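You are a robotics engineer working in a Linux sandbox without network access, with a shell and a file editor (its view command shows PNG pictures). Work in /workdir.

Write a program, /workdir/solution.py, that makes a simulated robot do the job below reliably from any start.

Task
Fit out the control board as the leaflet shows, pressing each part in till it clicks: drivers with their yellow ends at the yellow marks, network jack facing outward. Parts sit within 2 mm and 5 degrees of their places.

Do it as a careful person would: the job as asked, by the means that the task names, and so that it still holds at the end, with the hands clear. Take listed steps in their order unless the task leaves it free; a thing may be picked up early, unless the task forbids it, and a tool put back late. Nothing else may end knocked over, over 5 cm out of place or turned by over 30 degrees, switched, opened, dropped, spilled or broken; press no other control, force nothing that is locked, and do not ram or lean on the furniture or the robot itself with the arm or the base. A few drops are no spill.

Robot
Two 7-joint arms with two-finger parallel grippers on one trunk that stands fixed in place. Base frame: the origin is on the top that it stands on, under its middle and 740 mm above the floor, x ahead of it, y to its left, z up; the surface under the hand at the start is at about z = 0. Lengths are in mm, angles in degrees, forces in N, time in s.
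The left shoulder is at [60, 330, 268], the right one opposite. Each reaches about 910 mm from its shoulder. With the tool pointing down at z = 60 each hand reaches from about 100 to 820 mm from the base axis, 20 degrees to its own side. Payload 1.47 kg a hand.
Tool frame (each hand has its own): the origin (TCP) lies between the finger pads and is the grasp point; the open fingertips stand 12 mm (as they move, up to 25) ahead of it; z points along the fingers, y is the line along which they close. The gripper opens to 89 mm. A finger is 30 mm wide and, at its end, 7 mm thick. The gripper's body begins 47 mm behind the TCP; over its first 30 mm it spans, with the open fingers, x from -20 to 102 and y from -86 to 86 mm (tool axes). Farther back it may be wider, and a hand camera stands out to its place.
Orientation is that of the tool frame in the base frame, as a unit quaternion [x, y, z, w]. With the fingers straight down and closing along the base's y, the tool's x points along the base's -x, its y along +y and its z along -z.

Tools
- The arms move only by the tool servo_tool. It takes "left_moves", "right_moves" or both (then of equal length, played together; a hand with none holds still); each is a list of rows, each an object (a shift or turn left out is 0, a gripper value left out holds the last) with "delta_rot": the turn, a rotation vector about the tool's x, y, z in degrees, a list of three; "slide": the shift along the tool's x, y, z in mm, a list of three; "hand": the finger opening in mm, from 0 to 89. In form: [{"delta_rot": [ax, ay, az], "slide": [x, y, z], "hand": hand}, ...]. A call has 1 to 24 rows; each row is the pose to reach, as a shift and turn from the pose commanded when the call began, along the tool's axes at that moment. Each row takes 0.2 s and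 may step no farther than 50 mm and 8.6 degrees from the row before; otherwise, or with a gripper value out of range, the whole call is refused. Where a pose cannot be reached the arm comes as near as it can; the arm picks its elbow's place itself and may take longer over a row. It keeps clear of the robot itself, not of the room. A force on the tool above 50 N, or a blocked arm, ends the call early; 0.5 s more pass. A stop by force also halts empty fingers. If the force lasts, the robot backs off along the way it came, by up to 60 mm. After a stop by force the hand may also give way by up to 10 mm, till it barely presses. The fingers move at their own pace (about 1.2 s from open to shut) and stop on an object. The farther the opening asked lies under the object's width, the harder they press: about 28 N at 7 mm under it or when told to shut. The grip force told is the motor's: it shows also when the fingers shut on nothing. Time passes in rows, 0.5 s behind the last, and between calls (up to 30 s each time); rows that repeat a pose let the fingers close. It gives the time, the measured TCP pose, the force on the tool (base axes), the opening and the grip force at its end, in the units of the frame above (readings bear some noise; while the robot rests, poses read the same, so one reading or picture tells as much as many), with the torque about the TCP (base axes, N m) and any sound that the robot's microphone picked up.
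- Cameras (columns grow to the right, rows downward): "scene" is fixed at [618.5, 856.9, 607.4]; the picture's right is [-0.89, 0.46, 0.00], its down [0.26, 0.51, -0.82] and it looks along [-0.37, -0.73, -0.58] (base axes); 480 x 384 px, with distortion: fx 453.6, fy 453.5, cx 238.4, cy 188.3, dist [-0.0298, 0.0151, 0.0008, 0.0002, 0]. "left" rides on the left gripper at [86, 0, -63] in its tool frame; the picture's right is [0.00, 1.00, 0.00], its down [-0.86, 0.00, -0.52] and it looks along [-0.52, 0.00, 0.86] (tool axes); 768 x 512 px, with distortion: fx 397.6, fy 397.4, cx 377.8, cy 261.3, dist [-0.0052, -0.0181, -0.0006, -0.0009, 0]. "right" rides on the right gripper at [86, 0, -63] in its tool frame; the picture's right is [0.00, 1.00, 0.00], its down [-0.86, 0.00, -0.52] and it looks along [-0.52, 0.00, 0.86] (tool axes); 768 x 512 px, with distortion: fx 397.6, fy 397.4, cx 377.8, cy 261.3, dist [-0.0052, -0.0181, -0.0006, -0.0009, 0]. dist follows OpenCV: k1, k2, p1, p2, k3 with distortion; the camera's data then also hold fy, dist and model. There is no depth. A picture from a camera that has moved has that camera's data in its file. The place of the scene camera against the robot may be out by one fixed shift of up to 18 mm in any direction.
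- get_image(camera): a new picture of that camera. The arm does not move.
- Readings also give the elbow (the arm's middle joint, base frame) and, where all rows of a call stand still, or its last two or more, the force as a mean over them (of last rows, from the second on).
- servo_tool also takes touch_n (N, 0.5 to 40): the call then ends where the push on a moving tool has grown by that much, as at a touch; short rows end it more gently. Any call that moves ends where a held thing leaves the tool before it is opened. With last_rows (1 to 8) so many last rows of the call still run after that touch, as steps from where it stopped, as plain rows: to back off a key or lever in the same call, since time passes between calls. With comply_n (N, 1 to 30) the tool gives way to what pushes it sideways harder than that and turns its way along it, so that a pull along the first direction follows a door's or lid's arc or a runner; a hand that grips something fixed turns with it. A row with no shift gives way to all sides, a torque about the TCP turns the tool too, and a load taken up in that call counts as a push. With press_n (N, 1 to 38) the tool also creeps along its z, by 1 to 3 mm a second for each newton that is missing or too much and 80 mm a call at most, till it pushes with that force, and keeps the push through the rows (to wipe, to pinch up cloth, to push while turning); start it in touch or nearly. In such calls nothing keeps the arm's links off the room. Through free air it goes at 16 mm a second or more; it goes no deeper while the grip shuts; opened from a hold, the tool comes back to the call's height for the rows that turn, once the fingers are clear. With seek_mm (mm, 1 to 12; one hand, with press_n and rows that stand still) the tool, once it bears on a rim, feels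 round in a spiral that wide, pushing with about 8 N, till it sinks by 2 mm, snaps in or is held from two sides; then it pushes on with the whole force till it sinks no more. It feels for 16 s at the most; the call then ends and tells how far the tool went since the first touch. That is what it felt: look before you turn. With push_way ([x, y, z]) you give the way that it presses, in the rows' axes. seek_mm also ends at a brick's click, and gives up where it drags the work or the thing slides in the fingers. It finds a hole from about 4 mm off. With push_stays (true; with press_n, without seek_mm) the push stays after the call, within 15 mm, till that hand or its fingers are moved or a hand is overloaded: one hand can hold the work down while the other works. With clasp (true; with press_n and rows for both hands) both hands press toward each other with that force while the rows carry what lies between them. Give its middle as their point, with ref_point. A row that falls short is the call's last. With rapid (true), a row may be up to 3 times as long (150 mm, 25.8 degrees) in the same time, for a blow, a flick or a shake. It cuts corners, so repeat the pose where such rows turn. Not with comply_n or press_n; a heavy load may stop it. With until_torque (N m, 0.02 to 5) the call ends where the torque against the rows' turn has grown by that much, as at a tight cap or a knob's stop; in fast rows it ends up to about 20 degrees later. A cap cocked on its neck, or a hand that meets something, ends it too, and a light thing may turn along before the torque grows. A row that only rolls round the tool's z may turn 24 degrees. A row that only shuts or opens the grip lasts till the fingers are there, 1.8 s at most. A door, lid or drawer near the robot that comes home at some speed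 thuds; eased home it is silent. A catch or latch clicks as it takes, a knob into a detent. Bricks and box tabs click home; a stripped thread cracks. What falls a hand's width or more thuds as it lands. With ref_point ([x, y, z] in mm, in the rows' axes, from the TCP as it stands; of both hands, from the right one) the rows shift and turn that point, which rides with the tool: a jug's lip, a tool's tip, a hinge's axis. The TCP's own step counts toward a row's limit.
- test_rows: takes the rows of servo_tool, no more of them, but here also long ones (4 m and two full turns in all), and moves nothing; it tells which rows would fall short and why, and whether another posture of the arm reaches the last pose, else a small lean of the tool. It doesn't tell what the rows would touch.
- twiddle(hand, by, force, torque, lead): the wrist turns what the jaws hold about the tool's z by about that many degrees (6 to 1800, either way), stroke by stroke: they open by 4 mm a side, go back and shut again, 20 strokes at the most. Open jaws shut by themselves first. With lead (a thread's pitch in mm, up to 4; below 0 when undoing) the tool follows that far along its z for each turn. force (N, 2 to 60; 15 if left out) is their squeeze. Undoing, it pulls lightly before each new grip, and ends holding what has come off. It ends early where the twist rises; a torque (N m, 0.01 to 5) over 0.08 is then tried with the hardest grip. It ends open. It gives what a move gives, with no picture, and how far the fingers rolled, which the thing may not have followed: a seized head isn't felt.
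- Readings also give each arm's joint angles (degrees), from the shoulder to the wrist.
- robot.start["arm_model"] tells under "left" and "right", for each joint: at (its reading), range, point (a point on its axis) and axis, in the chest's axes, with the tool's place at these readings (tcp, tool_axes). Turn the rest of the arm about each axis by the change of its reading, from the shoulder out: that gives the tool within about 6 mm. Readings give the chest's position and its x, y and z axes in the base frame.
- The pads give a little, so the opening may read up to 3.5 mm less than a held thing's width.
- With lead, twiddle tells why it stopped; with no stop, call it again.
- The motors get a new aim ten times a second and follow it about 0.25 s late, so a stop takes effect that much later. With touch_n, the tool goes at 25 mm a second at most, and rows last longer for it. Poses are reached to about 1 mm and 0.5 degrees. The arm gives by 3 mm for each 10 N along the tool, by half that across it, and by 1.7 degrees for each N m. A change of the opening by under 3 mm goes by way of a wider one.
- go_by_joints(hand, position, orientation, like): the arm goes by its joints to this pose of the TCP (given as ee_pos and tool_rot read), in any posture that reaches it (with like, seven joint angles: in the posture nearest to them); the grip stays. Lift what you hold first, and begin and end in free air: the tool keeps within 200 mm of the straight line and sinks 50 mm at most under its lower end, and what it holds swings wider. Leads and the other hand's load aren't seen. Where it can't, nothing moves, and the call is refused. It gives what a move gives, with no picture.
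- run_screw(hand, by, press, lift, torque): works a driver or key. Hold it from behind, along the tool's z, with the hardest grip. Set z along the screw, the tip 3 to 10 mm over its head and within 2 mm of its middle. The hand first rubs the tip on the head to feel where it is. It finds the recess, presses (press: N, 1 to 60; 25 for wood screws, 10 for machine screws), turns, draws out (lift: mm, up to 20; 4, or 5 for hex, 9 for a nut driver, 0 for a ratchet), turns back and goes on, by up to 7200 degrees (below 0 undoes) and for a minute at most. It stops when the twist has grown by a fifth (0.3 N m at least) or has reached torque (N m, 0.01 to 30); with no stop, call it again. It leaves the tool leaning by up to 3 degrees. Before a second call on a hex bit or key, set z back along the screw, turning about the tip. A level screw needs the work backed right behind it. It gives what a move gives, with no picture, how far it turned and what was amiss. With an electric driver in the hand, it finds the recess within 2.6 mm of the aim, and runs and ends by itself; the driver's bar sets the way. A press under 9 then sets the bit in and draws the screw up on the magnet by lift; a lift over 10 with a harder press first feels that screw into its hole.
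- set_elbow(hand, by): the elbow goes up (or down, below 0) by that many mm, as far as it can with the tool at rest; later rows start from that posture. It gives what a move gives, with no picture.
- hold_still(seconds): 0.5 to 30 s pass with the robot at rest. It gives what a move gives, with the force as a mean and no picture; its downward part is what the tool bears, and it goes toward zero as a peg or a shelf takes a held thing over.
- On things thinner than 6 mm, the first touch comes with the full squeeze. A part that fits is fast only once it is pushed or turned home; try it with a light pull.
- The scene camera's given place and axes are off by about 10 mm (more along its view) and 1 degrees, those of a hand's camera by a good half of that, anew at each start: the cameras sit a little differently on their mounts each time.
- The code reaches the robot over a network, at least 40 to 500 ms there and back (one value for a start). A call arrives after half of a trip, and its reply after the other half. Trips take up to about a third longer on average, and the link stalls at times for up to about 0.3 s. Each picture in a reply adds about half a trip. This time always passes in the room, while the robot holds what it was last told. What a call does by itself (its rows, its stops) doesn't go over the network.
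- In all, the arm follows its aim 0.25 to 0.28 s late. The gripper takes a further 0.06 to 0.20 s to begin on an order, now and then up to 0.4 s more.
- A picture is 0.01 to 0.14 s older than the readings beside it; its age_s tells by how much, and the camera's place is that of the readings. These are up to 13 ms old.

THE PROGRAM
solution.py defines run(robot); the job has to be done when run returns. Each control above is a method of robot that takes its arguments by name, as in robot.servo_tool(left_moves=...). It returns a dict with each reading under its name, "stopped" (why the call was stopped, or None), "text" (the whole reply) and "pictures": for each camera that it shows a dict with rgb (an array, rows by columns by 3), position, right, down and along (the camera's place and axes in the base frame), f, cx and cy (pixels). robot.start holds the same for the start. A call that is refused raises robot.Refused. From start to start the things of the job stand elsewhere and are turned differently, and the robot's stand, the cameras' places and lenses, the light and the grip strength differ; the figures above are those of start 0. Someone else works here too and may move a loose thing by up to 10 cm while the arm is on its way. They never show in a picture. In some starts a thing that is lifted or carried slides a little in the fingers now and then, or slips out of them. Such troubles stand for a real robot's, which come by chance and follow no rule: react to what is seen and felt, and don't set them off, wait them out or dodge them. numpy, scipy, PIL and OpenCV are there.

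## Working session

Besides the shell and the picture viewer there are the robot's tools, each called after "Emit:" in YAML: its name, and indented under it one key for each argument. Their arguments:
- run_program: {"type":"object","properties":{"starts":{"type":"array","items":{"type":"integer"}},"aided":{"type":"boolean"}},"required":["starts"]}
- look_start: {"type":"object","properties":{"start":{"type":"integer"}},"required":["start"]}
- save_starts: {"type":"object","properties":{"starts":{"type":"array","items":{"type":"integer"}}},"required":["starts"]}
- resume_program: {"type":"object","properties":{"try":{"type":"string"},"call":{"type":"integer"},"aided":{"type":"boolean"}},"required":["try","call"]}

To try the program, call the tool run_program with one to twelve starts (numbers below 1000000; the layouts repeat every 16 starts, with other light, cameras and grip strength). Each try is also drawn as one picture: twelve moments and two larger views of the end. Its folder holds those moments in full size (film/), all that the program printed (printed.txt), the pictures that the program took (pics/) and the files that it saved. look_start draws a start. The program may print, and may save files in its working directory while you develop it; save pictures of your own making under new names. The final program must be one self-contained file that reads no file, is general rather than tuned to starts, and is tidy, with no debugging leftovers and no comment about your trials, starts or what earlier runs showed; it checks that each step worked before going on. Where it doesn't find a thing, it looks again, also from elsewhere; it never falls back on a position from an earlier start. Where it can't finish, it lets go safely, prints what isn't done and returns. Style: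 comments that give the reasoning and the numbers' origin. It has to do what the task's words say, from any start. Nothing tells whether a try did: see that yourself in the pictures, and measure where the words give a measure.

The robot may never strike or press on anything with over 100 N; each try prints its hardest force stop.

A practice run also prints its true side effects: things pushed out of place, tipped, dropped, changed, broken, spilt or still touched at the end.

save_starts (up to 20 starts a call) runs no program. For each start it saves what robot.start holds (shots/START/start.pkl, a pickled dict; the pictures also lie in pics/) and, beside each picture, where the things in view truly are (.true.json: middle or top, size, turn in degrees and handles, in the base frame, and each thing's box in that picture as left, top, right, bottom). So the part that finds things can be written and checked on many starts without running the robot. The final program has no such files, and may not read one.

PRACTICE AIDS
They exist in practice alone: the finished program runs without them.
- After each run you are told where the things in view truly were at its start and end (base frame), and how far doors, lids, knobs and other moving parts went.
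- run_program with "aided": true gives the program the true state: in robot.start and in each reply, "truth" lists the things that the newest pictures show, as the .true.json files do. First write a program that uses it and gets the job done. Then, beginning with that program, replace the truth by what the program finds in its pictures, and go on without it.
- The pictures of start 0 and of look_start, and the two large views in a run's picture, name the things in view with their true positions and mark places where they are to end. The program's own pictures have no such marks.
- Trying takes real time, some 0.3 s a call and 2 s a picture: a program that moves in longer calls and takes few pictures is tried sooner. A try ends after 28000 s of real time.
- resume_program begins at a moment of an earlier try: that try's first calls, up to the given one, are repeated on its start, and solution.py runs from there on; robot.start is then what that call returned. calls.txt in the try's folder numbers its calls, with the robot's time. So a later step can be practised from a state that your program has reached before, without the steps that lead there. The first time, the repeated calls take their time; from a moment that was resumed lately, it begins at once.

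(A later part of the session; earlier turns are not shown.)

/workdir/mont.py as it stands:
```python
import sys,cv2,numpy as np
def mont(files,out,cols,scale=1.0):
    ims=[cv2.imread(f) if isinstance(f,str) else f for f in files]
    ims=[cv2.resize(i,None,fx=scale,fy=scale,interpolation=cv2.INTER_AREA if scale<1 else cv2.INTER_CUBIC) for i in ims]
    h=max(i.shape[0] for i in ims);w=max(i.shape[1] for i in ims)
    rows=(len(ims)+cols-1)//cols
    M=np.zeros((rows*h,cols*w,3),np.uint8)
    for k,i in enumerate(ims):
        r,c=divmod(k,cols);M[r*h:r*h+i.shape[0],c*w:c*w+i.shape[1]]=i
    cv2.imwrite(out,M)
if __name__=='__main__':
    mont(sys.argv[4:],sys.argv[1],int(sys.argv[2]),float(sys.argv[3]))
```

View /workdir/runs/002_start5/pics/000_scene.png

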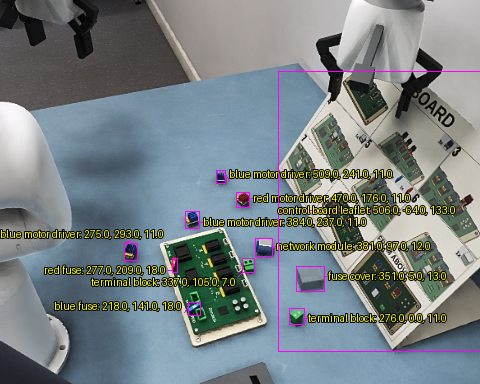

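View /workdir/runs/002_start5/pics/000_left.png

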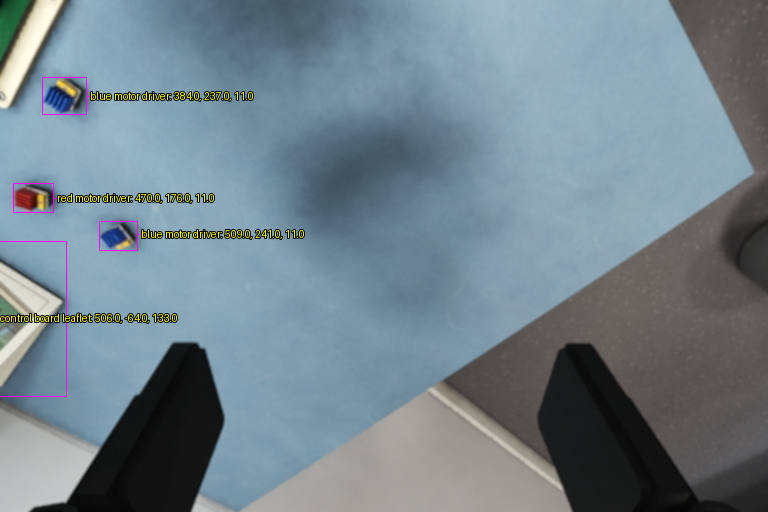

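```bash
cd /workdir; cat > base.py <<'E'
import numpy as np, cv2, pickle, os, sys
from scipy.spatial.transform import Rotation as Rot
def unit(v):
    v=np.asarray(v,float); return v/np.linalg.norm(v)
def Rz(d): return Rot.from_euler('z',d,degrees=True).as_matrix()
def Ry(d): return Rot.from_euler('y',d,degrees=True).as_matrix()
def Rx(d): return Rot.from_euler('x',d,degrees=True).as_matrix()
DOWN=np.diag([-1.,1,-1])
def down(yaw,pitch=0):
    # yaw: heading in which camera looks; pitch>0 swings the fingertips toward heading
    return Rz(yaw)@Ry(-pitch)@DOWN
CAM_P=np.array([86.,0,-63])
class Arm:
    def __init__(s,robot,side):
        s.robot=robot;s.side=side;s.take(robot.start);s.cp=s.p.copy();s.cR=s.R.copy()
    def take(s,r):
        s.r=r;s.p=np.array(r[s.side+'_ee_pos'],float);s.R=Rot.from_quat(r[s.side+'_tool_rot']).as_matrix()
        s.F=np.array(r[s.side+'_ft_force']);s.w=r[s.side+'_grip_width'];s.q=r[s.side+'_joint angles']
    def rows(s,poses,hand=None):
        out=[]
        for p,R in poses:
            row={'slide':(s.cR.T@(p-s.cp)).tolist(),'delta_rot':Rot.from_matrix(s.cR.T@R).as_rotvec(degrees=True).tolist()}
            if hand is not None: row['hand']=hand
            out.append(row)
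        return out
    def move(s,p=None,R=None,hand=None,step=40,astep=8,hold=0,**kw):
        p=s.cp if p is None else np.array(p,float);R=s.cR if R is None else R
        rv=Rot.from_matrix(s.cR.T@R).as_rotvec()
        n=int(max(1,np.ceil(np.linalg.norm(p-s.cp)/step),np.ceil(np.degrees(np.linalg.norm(rv))/astep)))
        poses=[(s.cp+(p-s.cp)*k/n,s.cR@Rot.from_rotvec(rv*k/n).as_matrix()) for k in range(1,n+1)]+[(p,R)]*hold
        while poses:
            ch,poses=poses[:20],poses[20:]
            r=s.robot.servo_tool(**{s.side+'_moves':s.rows(ch,hand)},**kw)
            s.take(r)
            if r['stopped']:
                print('stopped',r['stopped']);s.cp=s.p.copy();s.cR=s.R.copy();break
            s.cp,s.cR=ch[-1]
        return r
    def pic(s):
        r=s.robot.get_image(camera=s.side);return r['pictures'][s.side]
E
cat > solution.py <<'E'
import sys; sys.path.insert(0,'/workdir')
from base import *
def run(robot):
    print(os.getcwd())
    L=Arm(robot,'left');R=Arm(robot,'right')
    r=R.move(R.p+[0,0,90]);print(r['text']);print(r.keys(), r['pictures'].keys())
    R.move([250,-250,350])
    def look(target,yaw,pitch,dist):
        Rm=down(yaw,pitch);al=Rm@unit([-0.518,0,0.8554])
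        p=np.array(target)-al*dist-Rm@CAM_P
        r=L.move(p,Rm,hold=1);print(p,L.p,L.q,r['time']);L.pic()
    look([550,37,120],-45,28,330)
    look([620,110,170],-45,28,200)
    look([550,37,170],-45,28,200)
    look([480,-35,170],-45,28,200)
    look([620,120,60],-45,15,210)
    look([540,50,60],-45,15,210)
    look([470,-25,60],-45,15,210)
    look([330,220,0],-45,-25,300)
    look([330,220,0],-45,-25,170)
    look([330,220,0],-45,0,170)
    robot.get_image(camera='scene')
E
```

```text
(no output)
```

Emit:
run_program:
  starts: [0]
  aided: true

```text
start 0: the program ran to its end; ended at 27 s after 23 calls; force stops 0; side effects: none; picture: runs/003_start0/film.png
truly, at the start (base frame, mm): blue motor driver middle [485.0, 362.0, 11.0], turned -51.0 degrees; blue motor driver middle [264.0, 372.0, 11.0], turned -111.0 degrees; blue motor driver middle [612.0, 310.0, 11.0], turned -2.0 degrees; red motor driver middle [453.0, 208.0, 11.0], turned 85.0 degrees; network module middle [405.0, 165.0, 12.0], turned 40.0 degrees; red fuse middle [218.0, 269.0, 2.0], turned -104.0 degrees; blue fuse middle [274.0, 286.0, 2.0], turned 57.0 degrees; fuse cover middle [466.0, 129.0, 13.0], turned 66.0 degrees; terminal block middle [72.0, 107.0, 11.0], turned -111.0 degrees; terminal block middle [323.0, 33.0, 11.0], turned 110.0 degrees; control board leaflet middle [564.0, 23.0, 133.0], turned -134.0 degrees
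truly, at the end (base frame, mm): blue motor driver middle [485.0, 362.0, 11.0], turned -51.0 degrees; blue motor driver middle [264.0, 372.0, 11.0], turned -111.0 degrees; blue motor driver middle [612.0, 310.0, 11.0], turned -2.0 degrees; red motor driver middle [453.0, 208.0, 11.0], turned 85.0 degrees; network module middle [405.0, 165.0, 12.0], turned 40.0 degrees; red fuse middle [218.0, 269.0, 2.0], turned -104.0 degrees; blue fuse middle [274.0, 286.0, 2.0], turned 57.0 degrees; fuse cover middle [466.0, 129.0, 13.0], turned 66.0 degrees; terminal block middle [72.0, 107.0, 11.0], turned -111.0 degrees; terminal block middle [323.0, 33.0, 11.0], turned 110.0 degrees; fuse rack middle [194.0, 88.0, 7.0], turned -135.0 degrees; control board leaflet middle [564.0, 23.0, 133.0], turned -134.0 degrees
/workdir/runs/003_start0
time: 1.3
left_ee_pos: [421.1, 483.1, 274.0]
left_tool_rot: [0.0, 1.0, 0.0, 0.0]
left_ft_force: [1.1, -0.2, 0.6]
left_wrist_torque: [0.0, 0.02, -0.01]
left_grip_width: 88.9
left_grasp_force: 0.1
left_joint angles: [-29.0, -16.5, 5.4, 126.2, 1.6, 70.2, 155.6]
left_elbow: [32.8, 311.9, 563.8]
right_ee_pos: [455.9, 69.9, 353.3]
right_tool_rot: [0.0, 1.0, 0.0, 0.0]
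right_ft_force: [-0.2, 1.1, -0.5]
right_wrist_torque: [-0.01, -0.01, -0.01]
right_grip_width: 88.9
right_grasp_force: 0.1
right_joint angles: [32.8, 19.1, 16.4, 72.5, -5.3, 89.1, -131.5]
right_elbow: [178.4, -242.7, 530.1]
right joints allow a turn about the tool's z of: [310.0, -40.0]
chest position: [-0.0, 0.0, 268.0]
chest axes: [[1.0, 0.0, 0.0], [0.0, 1.0, 0.0], [0.0, 0.0, 1.0]]
dict_keys(['stopped', 'text', 'time', 'left_ee_pos', 'left_tool_rot', 'left_ft_force', 'left_wrist_torque', 'left_grip_width', 'left_grasp_force', 'left_joint angles', 'left_elbow', 'right_ee_pos', 'right_tool_rot', 'right_ft_force', 'right_wrist_torque', 'right_grip_width', 'right_grasp_force', 'right_joint angles', 'right_elbow', "right joints allow a turn about the tool's z of", 'chest position', 'chest axes', 'truth', 'pictures']) dict_keys([])
[424.17775013 162.82224987 273.73479775] [423.1 162.9 273.5] [0.9, -34.6, 17.3, 147.9, 32.8, 44.3, 132.9] 7.6
[573.13471905 156.86528095 257.16457829] [573.7 156.  256.6] [-4.3, -2.4, 19.2, 123.7, 24.7, 36.4, 133.1] 9.7
[503.13471905  83.86528095 257.16457829] [503.3  82.9 258.3] [0.6, -11.2, 25.7, 132.5, 24.7, 32.9, 144.3] 11.5
[433.13471905  11.86528095 257.16457829] [434.   11.9 256.5] [4.1, -16.7, 34.8, 136.8, 23.3, 30.7, 157.9] 13.5
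[583.09724407 156.90275593 166.76148499] [582.2 157.5 164.6] [-6.9, 11.9, 24.0, 118.8, 4.4, 37.3, 147.9] 16.1
[503.09724407  86.90275593 166.76148499] [501.7  86.4 167. ] [-0.5, 2.4, 28.3, 130.0, 6.0, 33.6, 158.0] 18.0
[433.09724407  11.90275593 166.76148499] [432.4  11.6 166.4] [6.2, -0.8, 34.0, 133.7, 3.2, 32.0, 172.8] 19.9
[343.38561933 206.61438067 204.8040762 ] [341.9 206.9 205.3] [0.5, -11.1, 26.9, 130.1, -3.0, 83.4, 161.7] 22.4
[353.30953614 196.69046386  75.56386671] [352.  195.6  74.8] [1.1, 6.6, 28.0, 136.5, -10.7, 62.5, 171.6] 24.6
[328.54439241 221.45560759  82.41558903] [328.7 221.7  81.7] [3.4, -20.9, 20.9, 163.8, 12.4, 36.3, 148.2] 26.7
```

```bash
cd /workdir; ls runs/003_start0 runs/003_start0/pics; cat runs/003_start0/calls.txt | head -30; cd runs/003_start0/pics; ls *_left.png; python3 /workdir/mont.py /workdir/v/a.png 1 2 $(ls *_left.png | sed -n 2p)
```

```text
runs/003_start0:
calls.txt
film
film.png
pics
printed.txt
solution.py

runs/003_start0/pics:
000_left.json
000_left.png
000_right.json
000_right.png
000_scene.json
000_scene.png
005_left.json
005_left.png
007_left.json
007_left.png
009_left.json
009_left.png
012_left.json
012_left.png
014_left.json
014_left.png
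016_left.json
016_left.png
019_left.json
019_left.png
021_left.json
021_left.png
023_left.json
023_left.png
026_left.json
026_left.png
027_scene.json
027_scene.png
1 1.3 s servo_tool
2 4.8 s servo_tool
3 7.6 s servo_tool
4 7.8 s get_image
5 9.7 s servo_tool
6 9.9 s get_image
7 11.5 s servo_tool
8 11.8 s get_image
9 13.5 s servo_tool
10 13.7 s get_image
11 16.1 s servo_tool
12 16.4 s get_image
13 18.0 s servo_tool
14 18.2 s get_image
15 19.9 s servo_tool
16 20.2 s get_image
17 22.4 s servo_tool
18 22.7 s get_image
19 24.6 s servo_tool
20 24.8 s get_image
21 26.7 s servo_tool
22 26.9 s get_image
23 27.2 s get_image
000_left.png
005_left.png
007_left.png
009_left.png
012_left.png
014_left.png
016_left.png
019_left.png
021_left.png
023_left.png
026_left.png
```

View /workdir/v/a.png

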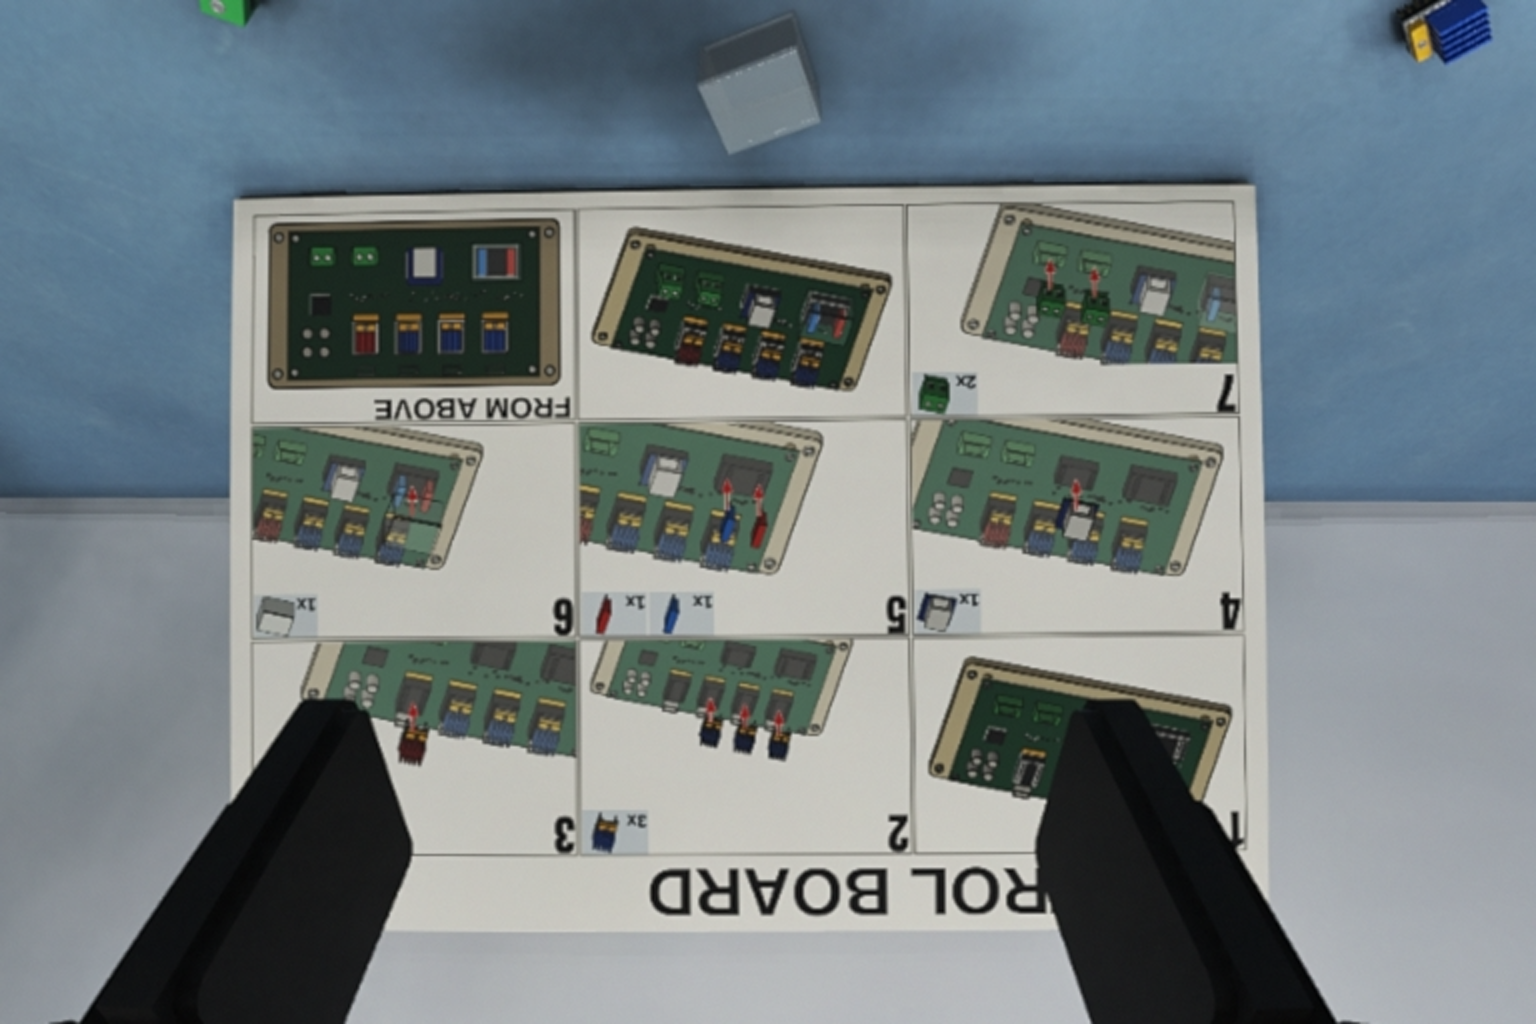

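```bash
cd /workdir; python3 -c "
import cv2
from mont import mont
P='runs/003_start0/pics/'
ims=[cv2.imread(P+f'{i:03d}_left.png')[::-1,::-1].copy() for i in (14,16,19,12)]
mont([i[120:,80:700] for i in ims],'v/a.png',2,1.6)
mont([P+'021_left.png',P+'023_left.png',P+'026_left.png',P+'027_scene.png'],'v/b.png',2,1.3)
"
```

```text
(no output)
```

View /workdir/v/a.png

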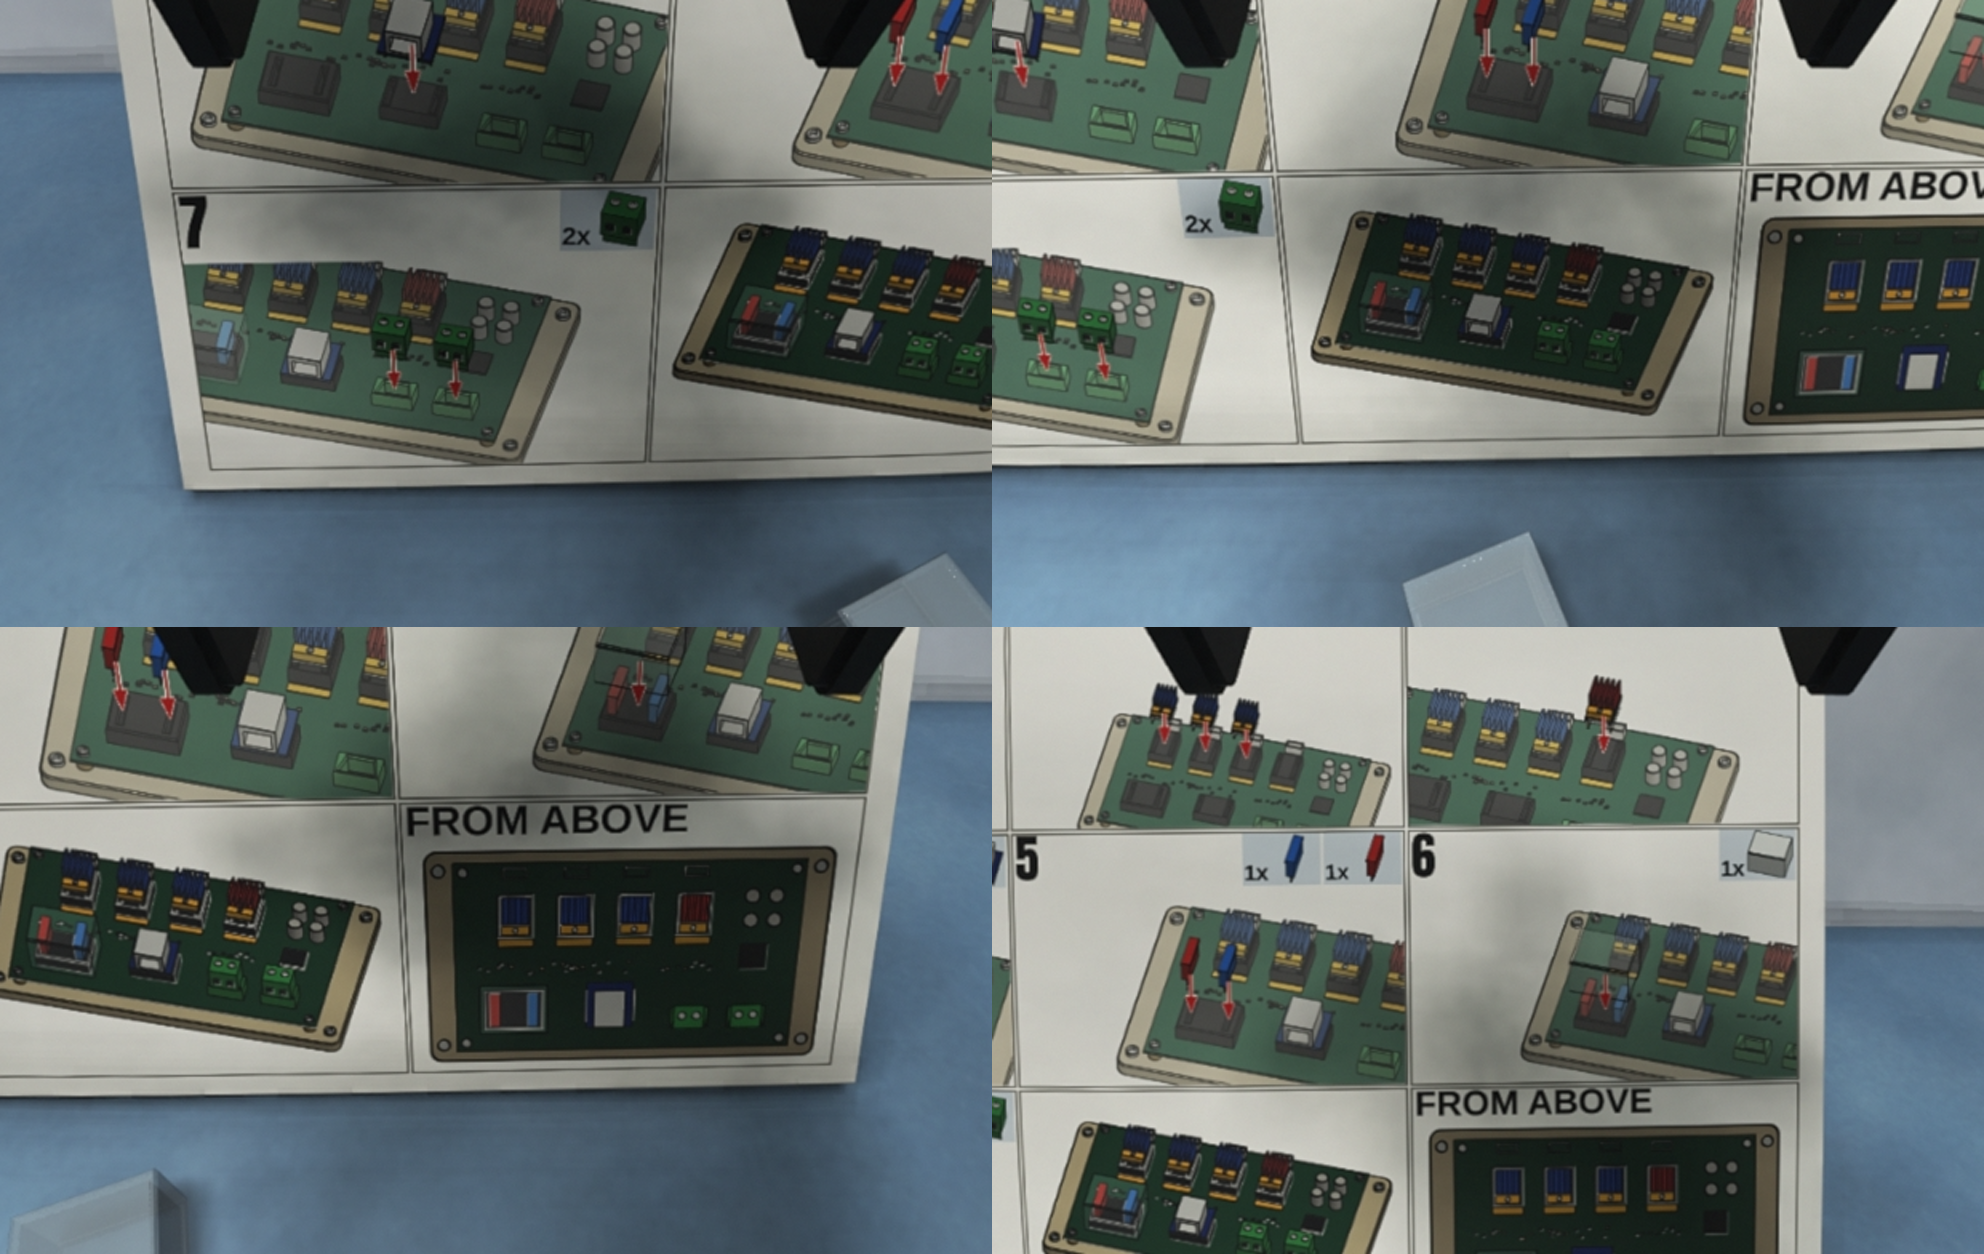

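View /workdir/v/b.png

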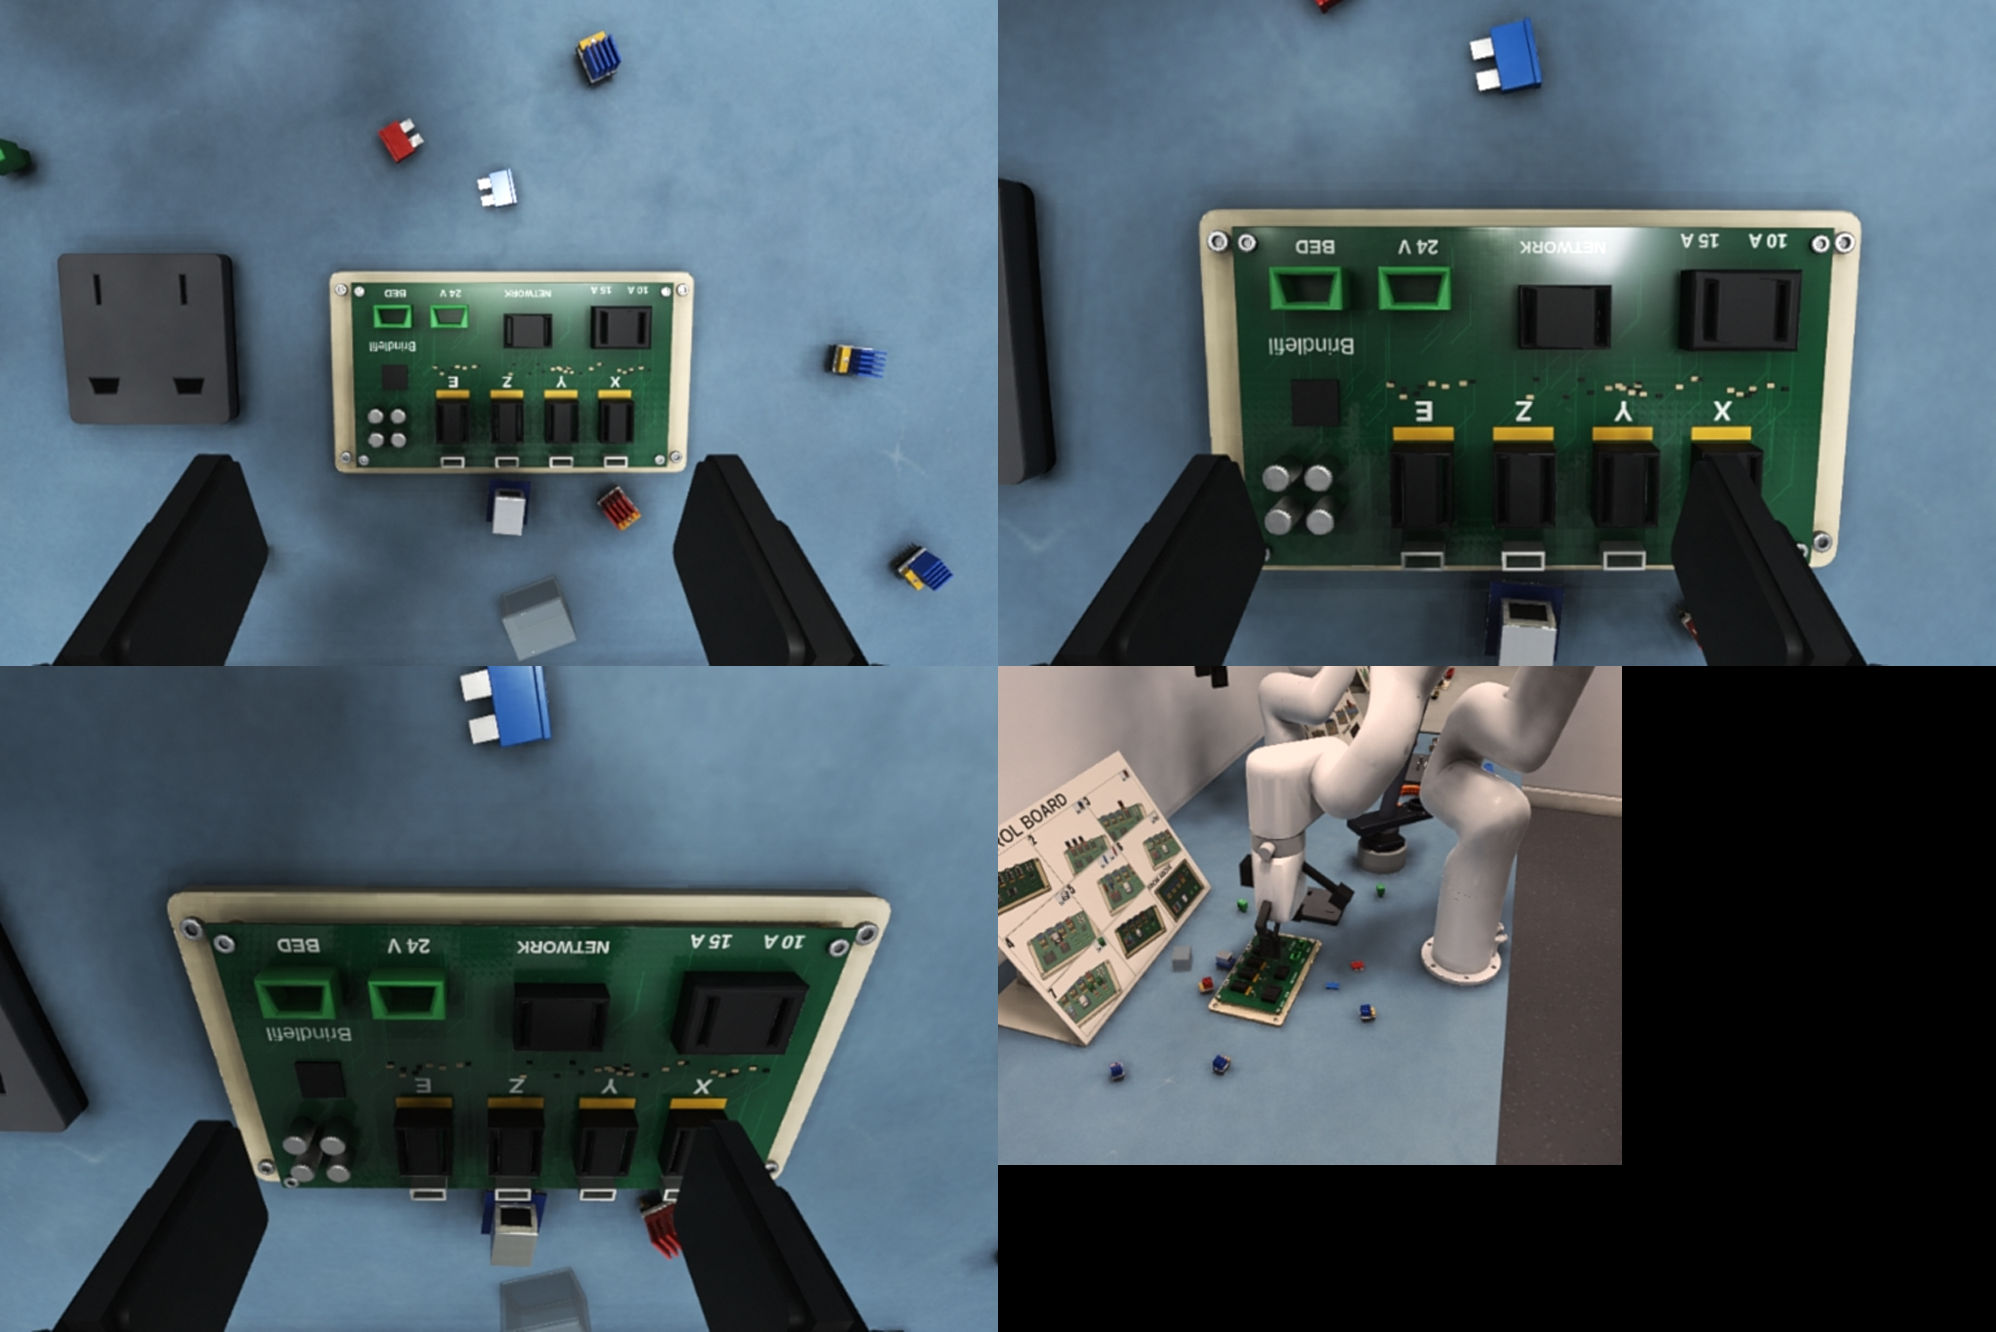

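```bash
cd /workdir; cat >> base.py <<'E'
LOG=[]
def snap(A,tag,cam=None):
    r=A.robot.get_image(camera=cam or A.side);p=dict(r['pictures'][cam or A.side])
    LOG.append(dict(tag=tag,side=cam or A.side,pic=p,r={k:v for k,v in r.items() if k!='pictures'},prev={k:v for k,v in A.r.items() if k!='pictures'},cp=A.cp.copy(),cR=A.cR.copy()))
    return p
def dump(robot):
    pickle.dump(dict(log=LOG,model=robot.start['arm_model']),open('log.pkl','wb'))
def look(A,target,yaw,pitch,dist,tag='',roll=0):
    Rm=down(yaw,pitch)@Rx(roll);al=Rm@unit([-0.518,0,0.8554])
    p=np.array(target)-al*dist-Rm@CAM_P
    r=A.move(p,Rm,hold=1)
    print(tag,np.round(p,1),np.round(A.p-p,1),A.q,r['time']);return snap(A,tag)
E
cat > solution.py <<'E'
import sys; sys.path.insert(0,'/workdir')
from base import *
def run(robot):
    L=Arm(robot,'left');R=Arm(robot,'right')
    R.move(R.p+[0,0,90]);R.move([250,-300,350])
    B=[335,222,10]
    for yaw,pitch,d,roll in [(-45,-31,260,0),(-45,-31,170,0),(-45,0,190,0),(-45,-15,190,20),(-45,-15,190,-20),(0,-10,190,0),(45,-10,190,0),(45,-31,220,0),(90,-10,190,0),(135,-5,190,0),(135,-31,200,0),(180,-10,200,0),(225,-10,200,0)]:
        look(L,B,yaw,pitch,d,'board',roll)
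    snap(L,'again');robot.hold_still(seconds=1);snap(L,'again')
    L.move(L.cp+[0,0,100]);L.move(R=down(90));L.move([350,500,300],down(0))
    R.move([280,0,300],down(0))
    for yaw,pitch,d,roll in [(0,-31,260,0),(0,0,190,0),(45,-10,190,0),(45,-31,200,0),(45,-15,200,20),(90,-10,190,0),(135,-5,190,0)]:
        look(R,B,yaw,pitch,d,'board',roll)
    R.move(R.cp+[0,0,100])
    # gripper portraits
    R.move([300,60,220],down(0))
    for w in (89,40,20,0):
        R.move(hand=w,hold=6)
        if w==89: look(L,[300,60,300],-90,50,330,'grip_side')
        else: snap(L,'grip_side')
    R.move(R=down(-90))
    for w in (0,20,40,89):
        R.move(hand=w,hold=6);snap(L,'grip_front');snap(R,'own')
    dump(robot)
E
```

```text
(no output)
```

Emit:
run_program:
  starts: [0]
  aided: true

```text
start 0: the program ran to its end; ended at 88 s after 73 calls; force stops 0; side effects: pressed on gears leaflet with the arm or base; picture: runs/004_start0/film.png
truly, at the start (base frame, mm): blue motor driver middle [485.0, 362.0, 11.0], turned -51.0 degrees; blue motor driver middle [264.0, 372.0, 11.0], turned -111.0 degrees; blue motor driver middle [612.0, 310.0, 11.0], turned -2.0 degrees; red motor driver middle [453.0, 208.0, 11.0], turned 85.0 degrees; network module middle [405.0, 165.0, 12.0], turned 40.0 degrees; red fuse middle [218.0, 269.0, 2.0], turned -104.0 degrees; blue fuse middle [274.0, 286.0, 2.0], turned 57.0 degrees; fuse cover middle [466.0, 129.0, 13.0], turned 66.0 degrees; terminal block middle [72.0, 107.0, 11.0], turned -111.0 degrees; terminal block middle [323.0, 33.0, 11.0], turned 110.0 degrees; control board leaflet middle [564.0, 23.0, 133.0], turned -134.0 degrees
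truly, at the end (base frame, mm): blue motor driver middle [485.0, 362.0, 11.0], turned -51.0 degrees; blue motor driver middle [264.0, 372.0, 11.0], turned -111.0 degrees; blue motor driver middle [612.0, 310.0, 11.0], turned -2.0 degrees; red motor driver middle [453.0, 208.0, 11.0], turned 85.0 degrees; network module middle [405.0, 165.0, 12.0], turned 40.0 degrees; red fuse middle [218.0, 269.0, 2.0], turned -104.0 degrees; blue fuse middle [274.0, 286.0, 2.0], turned 57.0 degrees; fuse cover middle [466.0, 129.0, 13.0], turned 66.0 degrees; terminal block middle [72.0, 107.0, 11.0], turned -111.0 degrees; terminal block middle [323.0, 33.0, 11.0], turned 110.0 degrees; control board leaflet middle [564.0, 23.0, 133.0], turned -134.0 degrees; fuse rack middle [194.0, 88.0, 7.0], turned -135.0 degrees
129.3, 52.5, 102.6, 171.4] 22.8
board [335.  227.1 110.2] [17.7  7.3 10.7] [-99.9, -115.8, 60.8, 139.2, 81.9, 148.0, 175.7] 24.7
board [337.6 219.4 110.2] [14.3 15.4 10.6] [-100.0, -115.6, 61.0, 139.3, 81.6, 148.1, 175.4] 26.0
board [306.3 250.7 111.7] [71.5 20.  -0.2] [-119.9, -95.0, 77.8, 121.4, 73.6, 148.3, 163.4] 28.1
board [333.6 222.  119.5] [38.5 40.1 -3.6] [-117.6, -105.9, 70.0, 127.9, 79.9, 155.5, 175.6] 29.9
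board [334.  221.  119.5] [38.2 41.2 -3.6] [-117.7, -105.8, 70.0, 127.9, 79.8, 155.5, 175.6] 31.2
board [375.4 222.  171.7] [ -84.  -196.5  113.6] [32.9, -9.4, 20.9, 116.5, 6.4, 74.6, -128.4] 46.2
board [322.6 222.  109.5] [ -31.2 -197.3  174.3] [32.9, -9.7, 21.0, 117.1, 6.1, 74.0, -128.2] 48.3
board [338.6 225.6 110.2] [ -42.9 -199.7  174.2] [141.0, -30.0, -71.6, 112.4, -23.4, 82.3, -118.1] 51.7
stopped stopped in row 3 (right hand): the arm was blocked; the commanded pose is now the measured one
board [363.7 250.7 111.7] [ -50.5 -220.7  175.6] [155.1, -30.5, -88.1, 101.1, -17.0, 90.4, -123.1] 53.3
stopped stopped in row 2 (right hand): the arm was blocked; the commanded pose is now the measured one
board [315.4 254.7 112.7] [  -1.2 -225.   174.4] [155.3, -30.6, -88.2, 101.0, -17.1, 90.5, -123.2] 54.6
stopped stopped in row 1 (right hand): the arm was blocked (upper arm on something outside); the commanded pose is now the measured one
board [335.  227.1 110.2] [ -19.6 -198.1  176.8] [155.3, -30.7, -88.4, 100.9, -17.2, 90.6, -123.3] 56.0
stopped stopped in row 2 (right hand): the arm was blocked (upper arm on something outside); the commanded pose is now the measured one
board [337.6 219.4 110.2] [ -20.5 -190.7  176.4] [155.4, -30.8, -88.5, 100.8, -17.5, 90.6, -123.6] 57.3
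stopped stopped in row 2 (right hand): the arm was blocked (upper arm on something outside); the commanded pose is now the measured one
stopped stopped in row 2 (right hand): the arm was blocked (upper arm on something outside); the commanded pose is now the measured one
stopped stopped in row 3 (right hand): the arm was blocked (upper arm on something outside); the commanded pose is now the measured one
grip_side [300.  282.6 375.9] [ 223.1 -167.   -24.5] [-126.8, -47.7, 95.5, 63.4, 68.1, 132.5, 4.0] 63.4
stopped stopped in row 1 (right hand): the arm was blocked (upper arm on something outside); the commanded pose is now the measured one
stopped stopped in row 1 (right hand): the arm was blocked (upper arm on something outside); the commanded pose is now the measured one
```

```bash
cd /workdir; head -14 runs/004_start0/printed.txt
```

```text
board [363.5 193.5 171.7] [-0.6 -0.2  0.1] [-5.9, 3.1, 36.2, 123.1, -9.0, 84.9, 168.9] 7.7
board [363.8 193.2  81.7] [0.2 0.2 0.2] [-3.9, 14.0, 34.1, 128.1, -15.2, 71.9, 175.4] 9.6
board [326.2 230.8 109.5] [0.7 0.2 0.8] [-2.2, -28.2, 24.6, 162.6, 16.4, 44.6, 143.0] 11.7
board [367.7 237.4 103.5] [ 0.9 -0.1 -0.6] [-10.0, 1.6, 21.2, 136.3, 8.7, 65.7, 143.7] 13.8
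board [319.6 189.3 103.5] [-0.6  0.  -0.6] [-15.5, -21.4, 58.7, 152.5, -4.1, 52.0, 174.7] 16.1
board [340.1 222.  110.2] [ 0.   0.2 -0.1] [-43.9, -31.0, 62.7, 150.2, 34.1, 61.0, 171.8] 18.8
board [338.6 225.6 110.2] [ 0.  -0.9  0. ] [-65.2, -69.6, 72.5, 148.5, 63.9, 91.4, 175.1] 20.9
board [363.6 250.6 131.7] [ 5.4 -8.5 -0.3] [-92.8, -53.6, 83.5, 129.3, 52.5, 102.6, 171.4] 22.8
board [335.  227.1 110.2] [17.7  7.3 10.7] [-99.9, -115.8, 60.8, 139.2, 81.9, 148.0, 175.7] 24.7
board [337.6 219.4 110.2] [14.3 15.4 10.6] [-100.0, -115.6, 61.0, 139.3, 81.6, 148.1, 175.4] 26.0
board [306.3 250.7 111.7] [71.5 20.  -0.2] [-119.9, -95.0, 77.8, 121.4, 73.6, 148.3, 163.4] 28.1
board [333.6 222.  119.5] [38.5 40.1 -3.6] [-117.6, -105.9, 70.0, 127.9, 79.9, 155.5, 175.6] 29.9
board [334.  221.  119.5] [38.2 41.2 -3.6] [-117.7, -105.8, 70.0, 127.9, 79.8, 155.5, 175.6] 31.2
board [375.4 222.  171.7] [ -84.  -196.5  113.6] [32.9, -9.4, 20.9, 116.5, 6.4, 74.6, -128.4] 46.2
```

View /workdir/runs/004_start0/film.png

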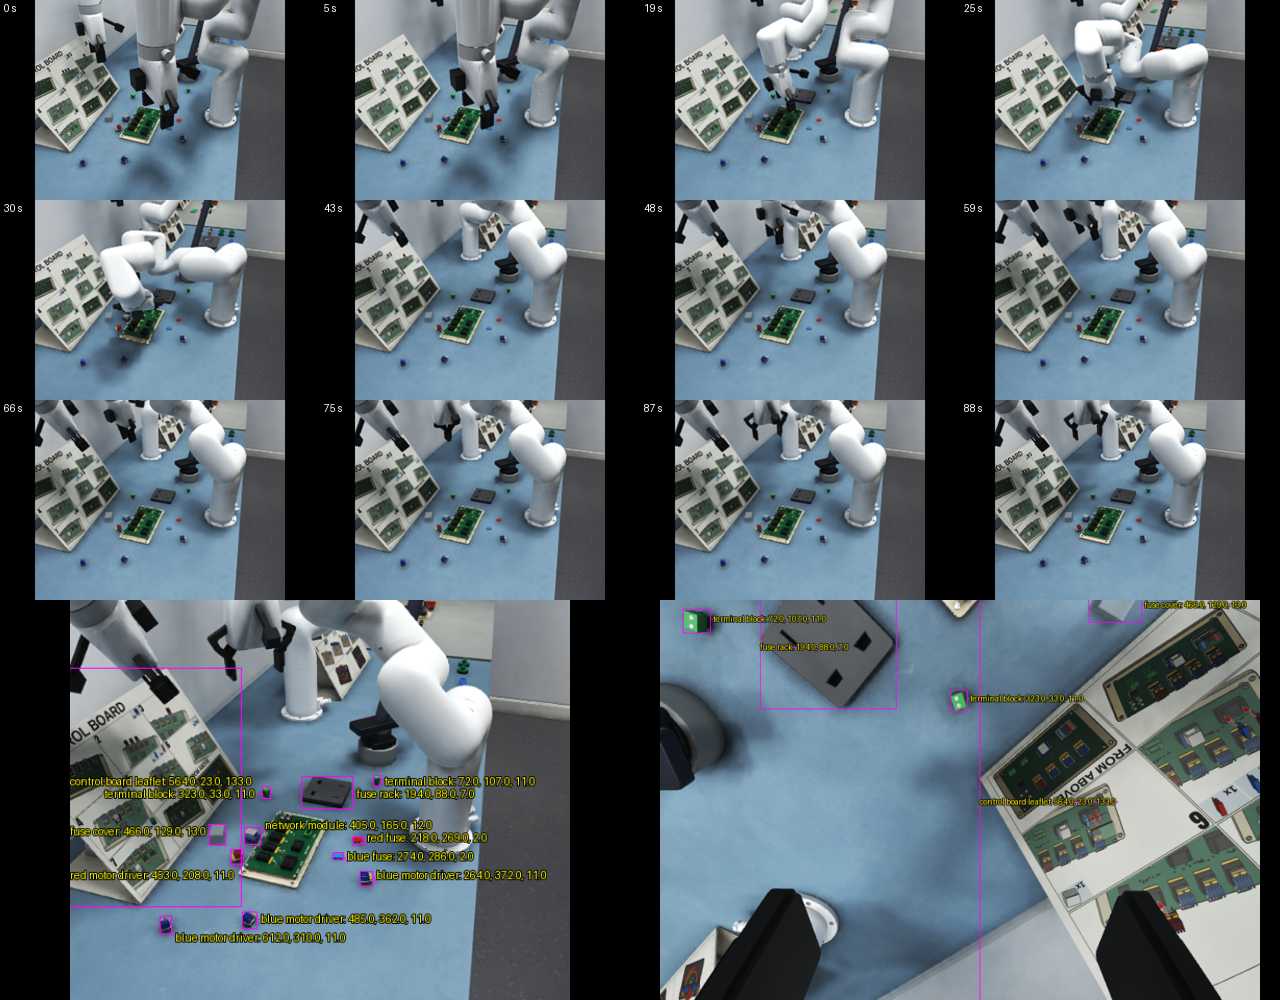

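```bash
cd /workdir; cat > an1.py <<'E'
from base import *
np.set_printoptions(precision=2,suppress=True,linewidth=160)
D=pickle.load(open(sys.argv[1]+'/log.pkl','rb'))
def fk(m,q):
    R=np.eye(3);t=np.zeros(3)
    for a,p,ax,qq in zip(m['at'],m['point'],m['axis'],q):
        Rj=Rot.from_rotvec(unit(ax)*np.radians(qq-a)).as_matrix();p=np.array(p)
        t=t+R@(p-Rj@p);R=R@Rj
    return R@m['tcp']+t+[0,0,268],R@np.array(m['tool_axes']).T
for e in D['log'][:24]:
    s=e['side'];r=e['r'];p=np.array(r[s+'_ee_pos']);R=Rot.from_quat(r[s+'_tool_rot']).as_matrix();c=e['pic']
    C=np.array([c['right'],c['down'],c['along']]).T
    pf,Rf=fk(D['model'][s],r[s+'_joint angles'])
    print(s,e['tag'],R.T@(c['position']-p),(R.T@C)[:,2]*1000,(R.T@C)[:,0]*1000,'fk',pf-p,'prev',p-e['prev'][s+'_ee_pos'],c['age_s'])
print(D['log'][0]['r']['text'])
E
python3 an1.py runs/004_start0
```

```text
Traceback (most recent call last):
  File "/workdir/an1.py", line 11, in <module>
    s=e['side'];r=e['r'];p=np.array(r[s+'_ee_pos']);R=Rot.from_quat(r[s+'_tool_rot']).as_matrix();c=e['pic']
                                    ~^^^^^^^^^^^^^
KeyError: 'left_ee_pos'
```

```bash
cd /workdir; sed -i "s/r=e\['r'\];/r=e['prev'];/" an1.py; sed -i "s/^for e in/print({k:v for k,v in D['log'][0]['r'].items() if k!='truth'})\nfor e in/" an1.py; python3 an1.py runs/004_start0
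```

```text
{'stopped': None, 'text': 'taken', 'taken': ''}
left board [ 86.     0.33 -62.6 ] [-517.03   -0.08  855.97] [   0.57 1000.      0.53] fk [ 0.13 -0.3   0.3 ] prev [0. 0. 0.] 0.121
left board [ 86.08  -0.02 -62.12] [-518.79    0.66  854.91] [   1.38 1000.      0.15] fk [-0.01  0.16  0.01] prev [0. 0. 0.] 0.102
left board [ 86.08  -0.02 -62.27] [-516.45    1.2   856.29] [  1.06 999.99  -0.75] fk [ 0.15  0.18 -0.2 ] prev [0. 0. 0.] 0.104
left board [ 86.13   0.25 -62.34] [-517.88   -0.26  855.49] [  -0.77 1000.04   -0.14] fk [-0.08  0.09  0.16] prev [0. 0. 0.] 0.092
left board [ 86.12   0.03 -62.15] [-519.09   -0.84  854.78] [  -0.59 1000.03    0.64] fk [ 0.04 -0.4   0.13] prev [0. 0. 0.] 0.111
left board [ 86.15   0.06 -62.25] [-517.53   -0.38  855.65] [  -0.17 1000.      0.45] fk [-0.42 -0.02 -0.24] prev [0. 0. 0.] 0.112
left board [ 85.82  -0.02 -62.35] [-515.96   -0.94  856.54] [ -0.18 999.99   1.11] fk [-0.1   0.35 -0.12] prev [0. 0. 0.] 0.11
left board [ 85.82   0.03 -62.64] [-518.36   -0.7   855.21] [   0.64 1000.      1.18] fk [ 0.07 -0.08  0.22] prev [0. 0. 0.] 0.105
left board [ 85.29   0.21 -62.97] [-513.49   -1.87  858.11] [   0.25 1000.02    2.31] fk [ 0.23 -0.31  0.11] prev [0. 0. 0.] 0.1
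left board [ 85.76   0.29 -62.44] [-517.29   -0.47  855.81] [   0.09 1000.      0.63] fk [-0.32  0.09 -0.01] prev [0. 0. 0.] 0.123
left board [ 85.95  -0.48 -62.96] [-518.22   -0.44  855.28] [ -0.21 999.97   0.4 ] fk [0.07 0.23 0.14] prev [0. 0. 0.] 0.098
left board [ 85.28  -0.17 -63.01] [-516.55    0.01  856.25] [ -0.49 999.91  -0.24] fk [ 0.11  0.06 -0.17] prev [0. 0. 0.] 0.123
left board [ 85.49  -0.14 -62.76] [-517.88   -0.79  855.5 ] [  0.33 999.93   1.16] fk [-0.02  0.38  0.24] prev [0. 0. 0.] 0.092
left again [ 85.49  -0.14 -62.76] [-517.88   -0.79  855.5 ] [  0.33 999.93   1.16] fk [-0.02  0.38  0.24] prev [0. 0. 0.] 0.122
left again [ 85.49  -0.14 -62.76] [-517.88   -0.79  855.5 ] [  0.33 999.93   1.16] fk [-0.02  0.38  0.24] prev [0. 0. 0.] 0.123
right board [ 85.45  -0.13 -64.33] [-518.36    2.54  855.13] [   0.69 1000.     -2.46] fk [-0.23  0.04  0.13] prev [0. 0. 0.] 0.092
right board [ 86.14  -0.13 -64.01] [-517.08   -0.76  855.99] [   0.01 1000.      0.8 ] fk [ 0.09  0.01 -0.1 ] prev [0. 0. 0.] 0.087
right board [ 86.05  -0.57 -63.86] [-518.52    0.7   855.12] [   0.77 1000.03   -0.37] fk [ 0.3  -0.15  0.07] prev [0. 0. 0.] 0.088
right board [ 86.86  -0.25 -63.69] [-517.31    0.5   855.86] [   1.44 1000.02    0.29] fk [ 0.55 -0.39  0.21] prev [0. 0. 0.] 0.093
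right board [ 86.36  -0.4  -64.04] [-517.52   -1.32  855.7 ] [  0.13 999.99   1.47] fk [-0.42  0.09  0.3 ] prev [0. 0. 0.] 0.099
right board [ 86.08  -0.53 -64.11] [-517.64    0.53  855.6 ] [   0.55 1000.04   -0.25] fk [ 0.2  -0.27 -0.1 ] prev [0. 0. 0.] 0.101
right board [ 86.08  -0.54 -63.93] [-517.2    -1.12  855.84] [  0.91 999.98   1.85] fk [ 0.1  -0.1   0.04] prev [0. 0. 0.] 0.107
left grip_side [ 86.47   0.94 -61.69] [-516.22   -2.49  856.53] [ -1.89 999.95   1.65] fk [-0.16 -0.46 -0.08] prev [0. 0. 0.] 0.099
left grip_side [ 87.02  -0.2  -62.27] [-515.93   -1.2   856.57] [  -0.64 1000.05    0.99] fk [-0.16 -0.46 -0.08] prev [0. 0. 0.] 0.1
taken
```

```bash
cd /workdir; python3 -c "
from base import *
from mont import mont
D=pickle.load(open('runs/004_start0/log.pkl','rb'))
mont([e['pic']['rgb'][:,:,::-1].copy() for e in D['log'][:13]]+[D['log'][i]['pic']['rgb'][:,:,::-1].copy() for i in (15,22,25)],'v/a.png',4,0.55)
"
```

```text
(no output)
```

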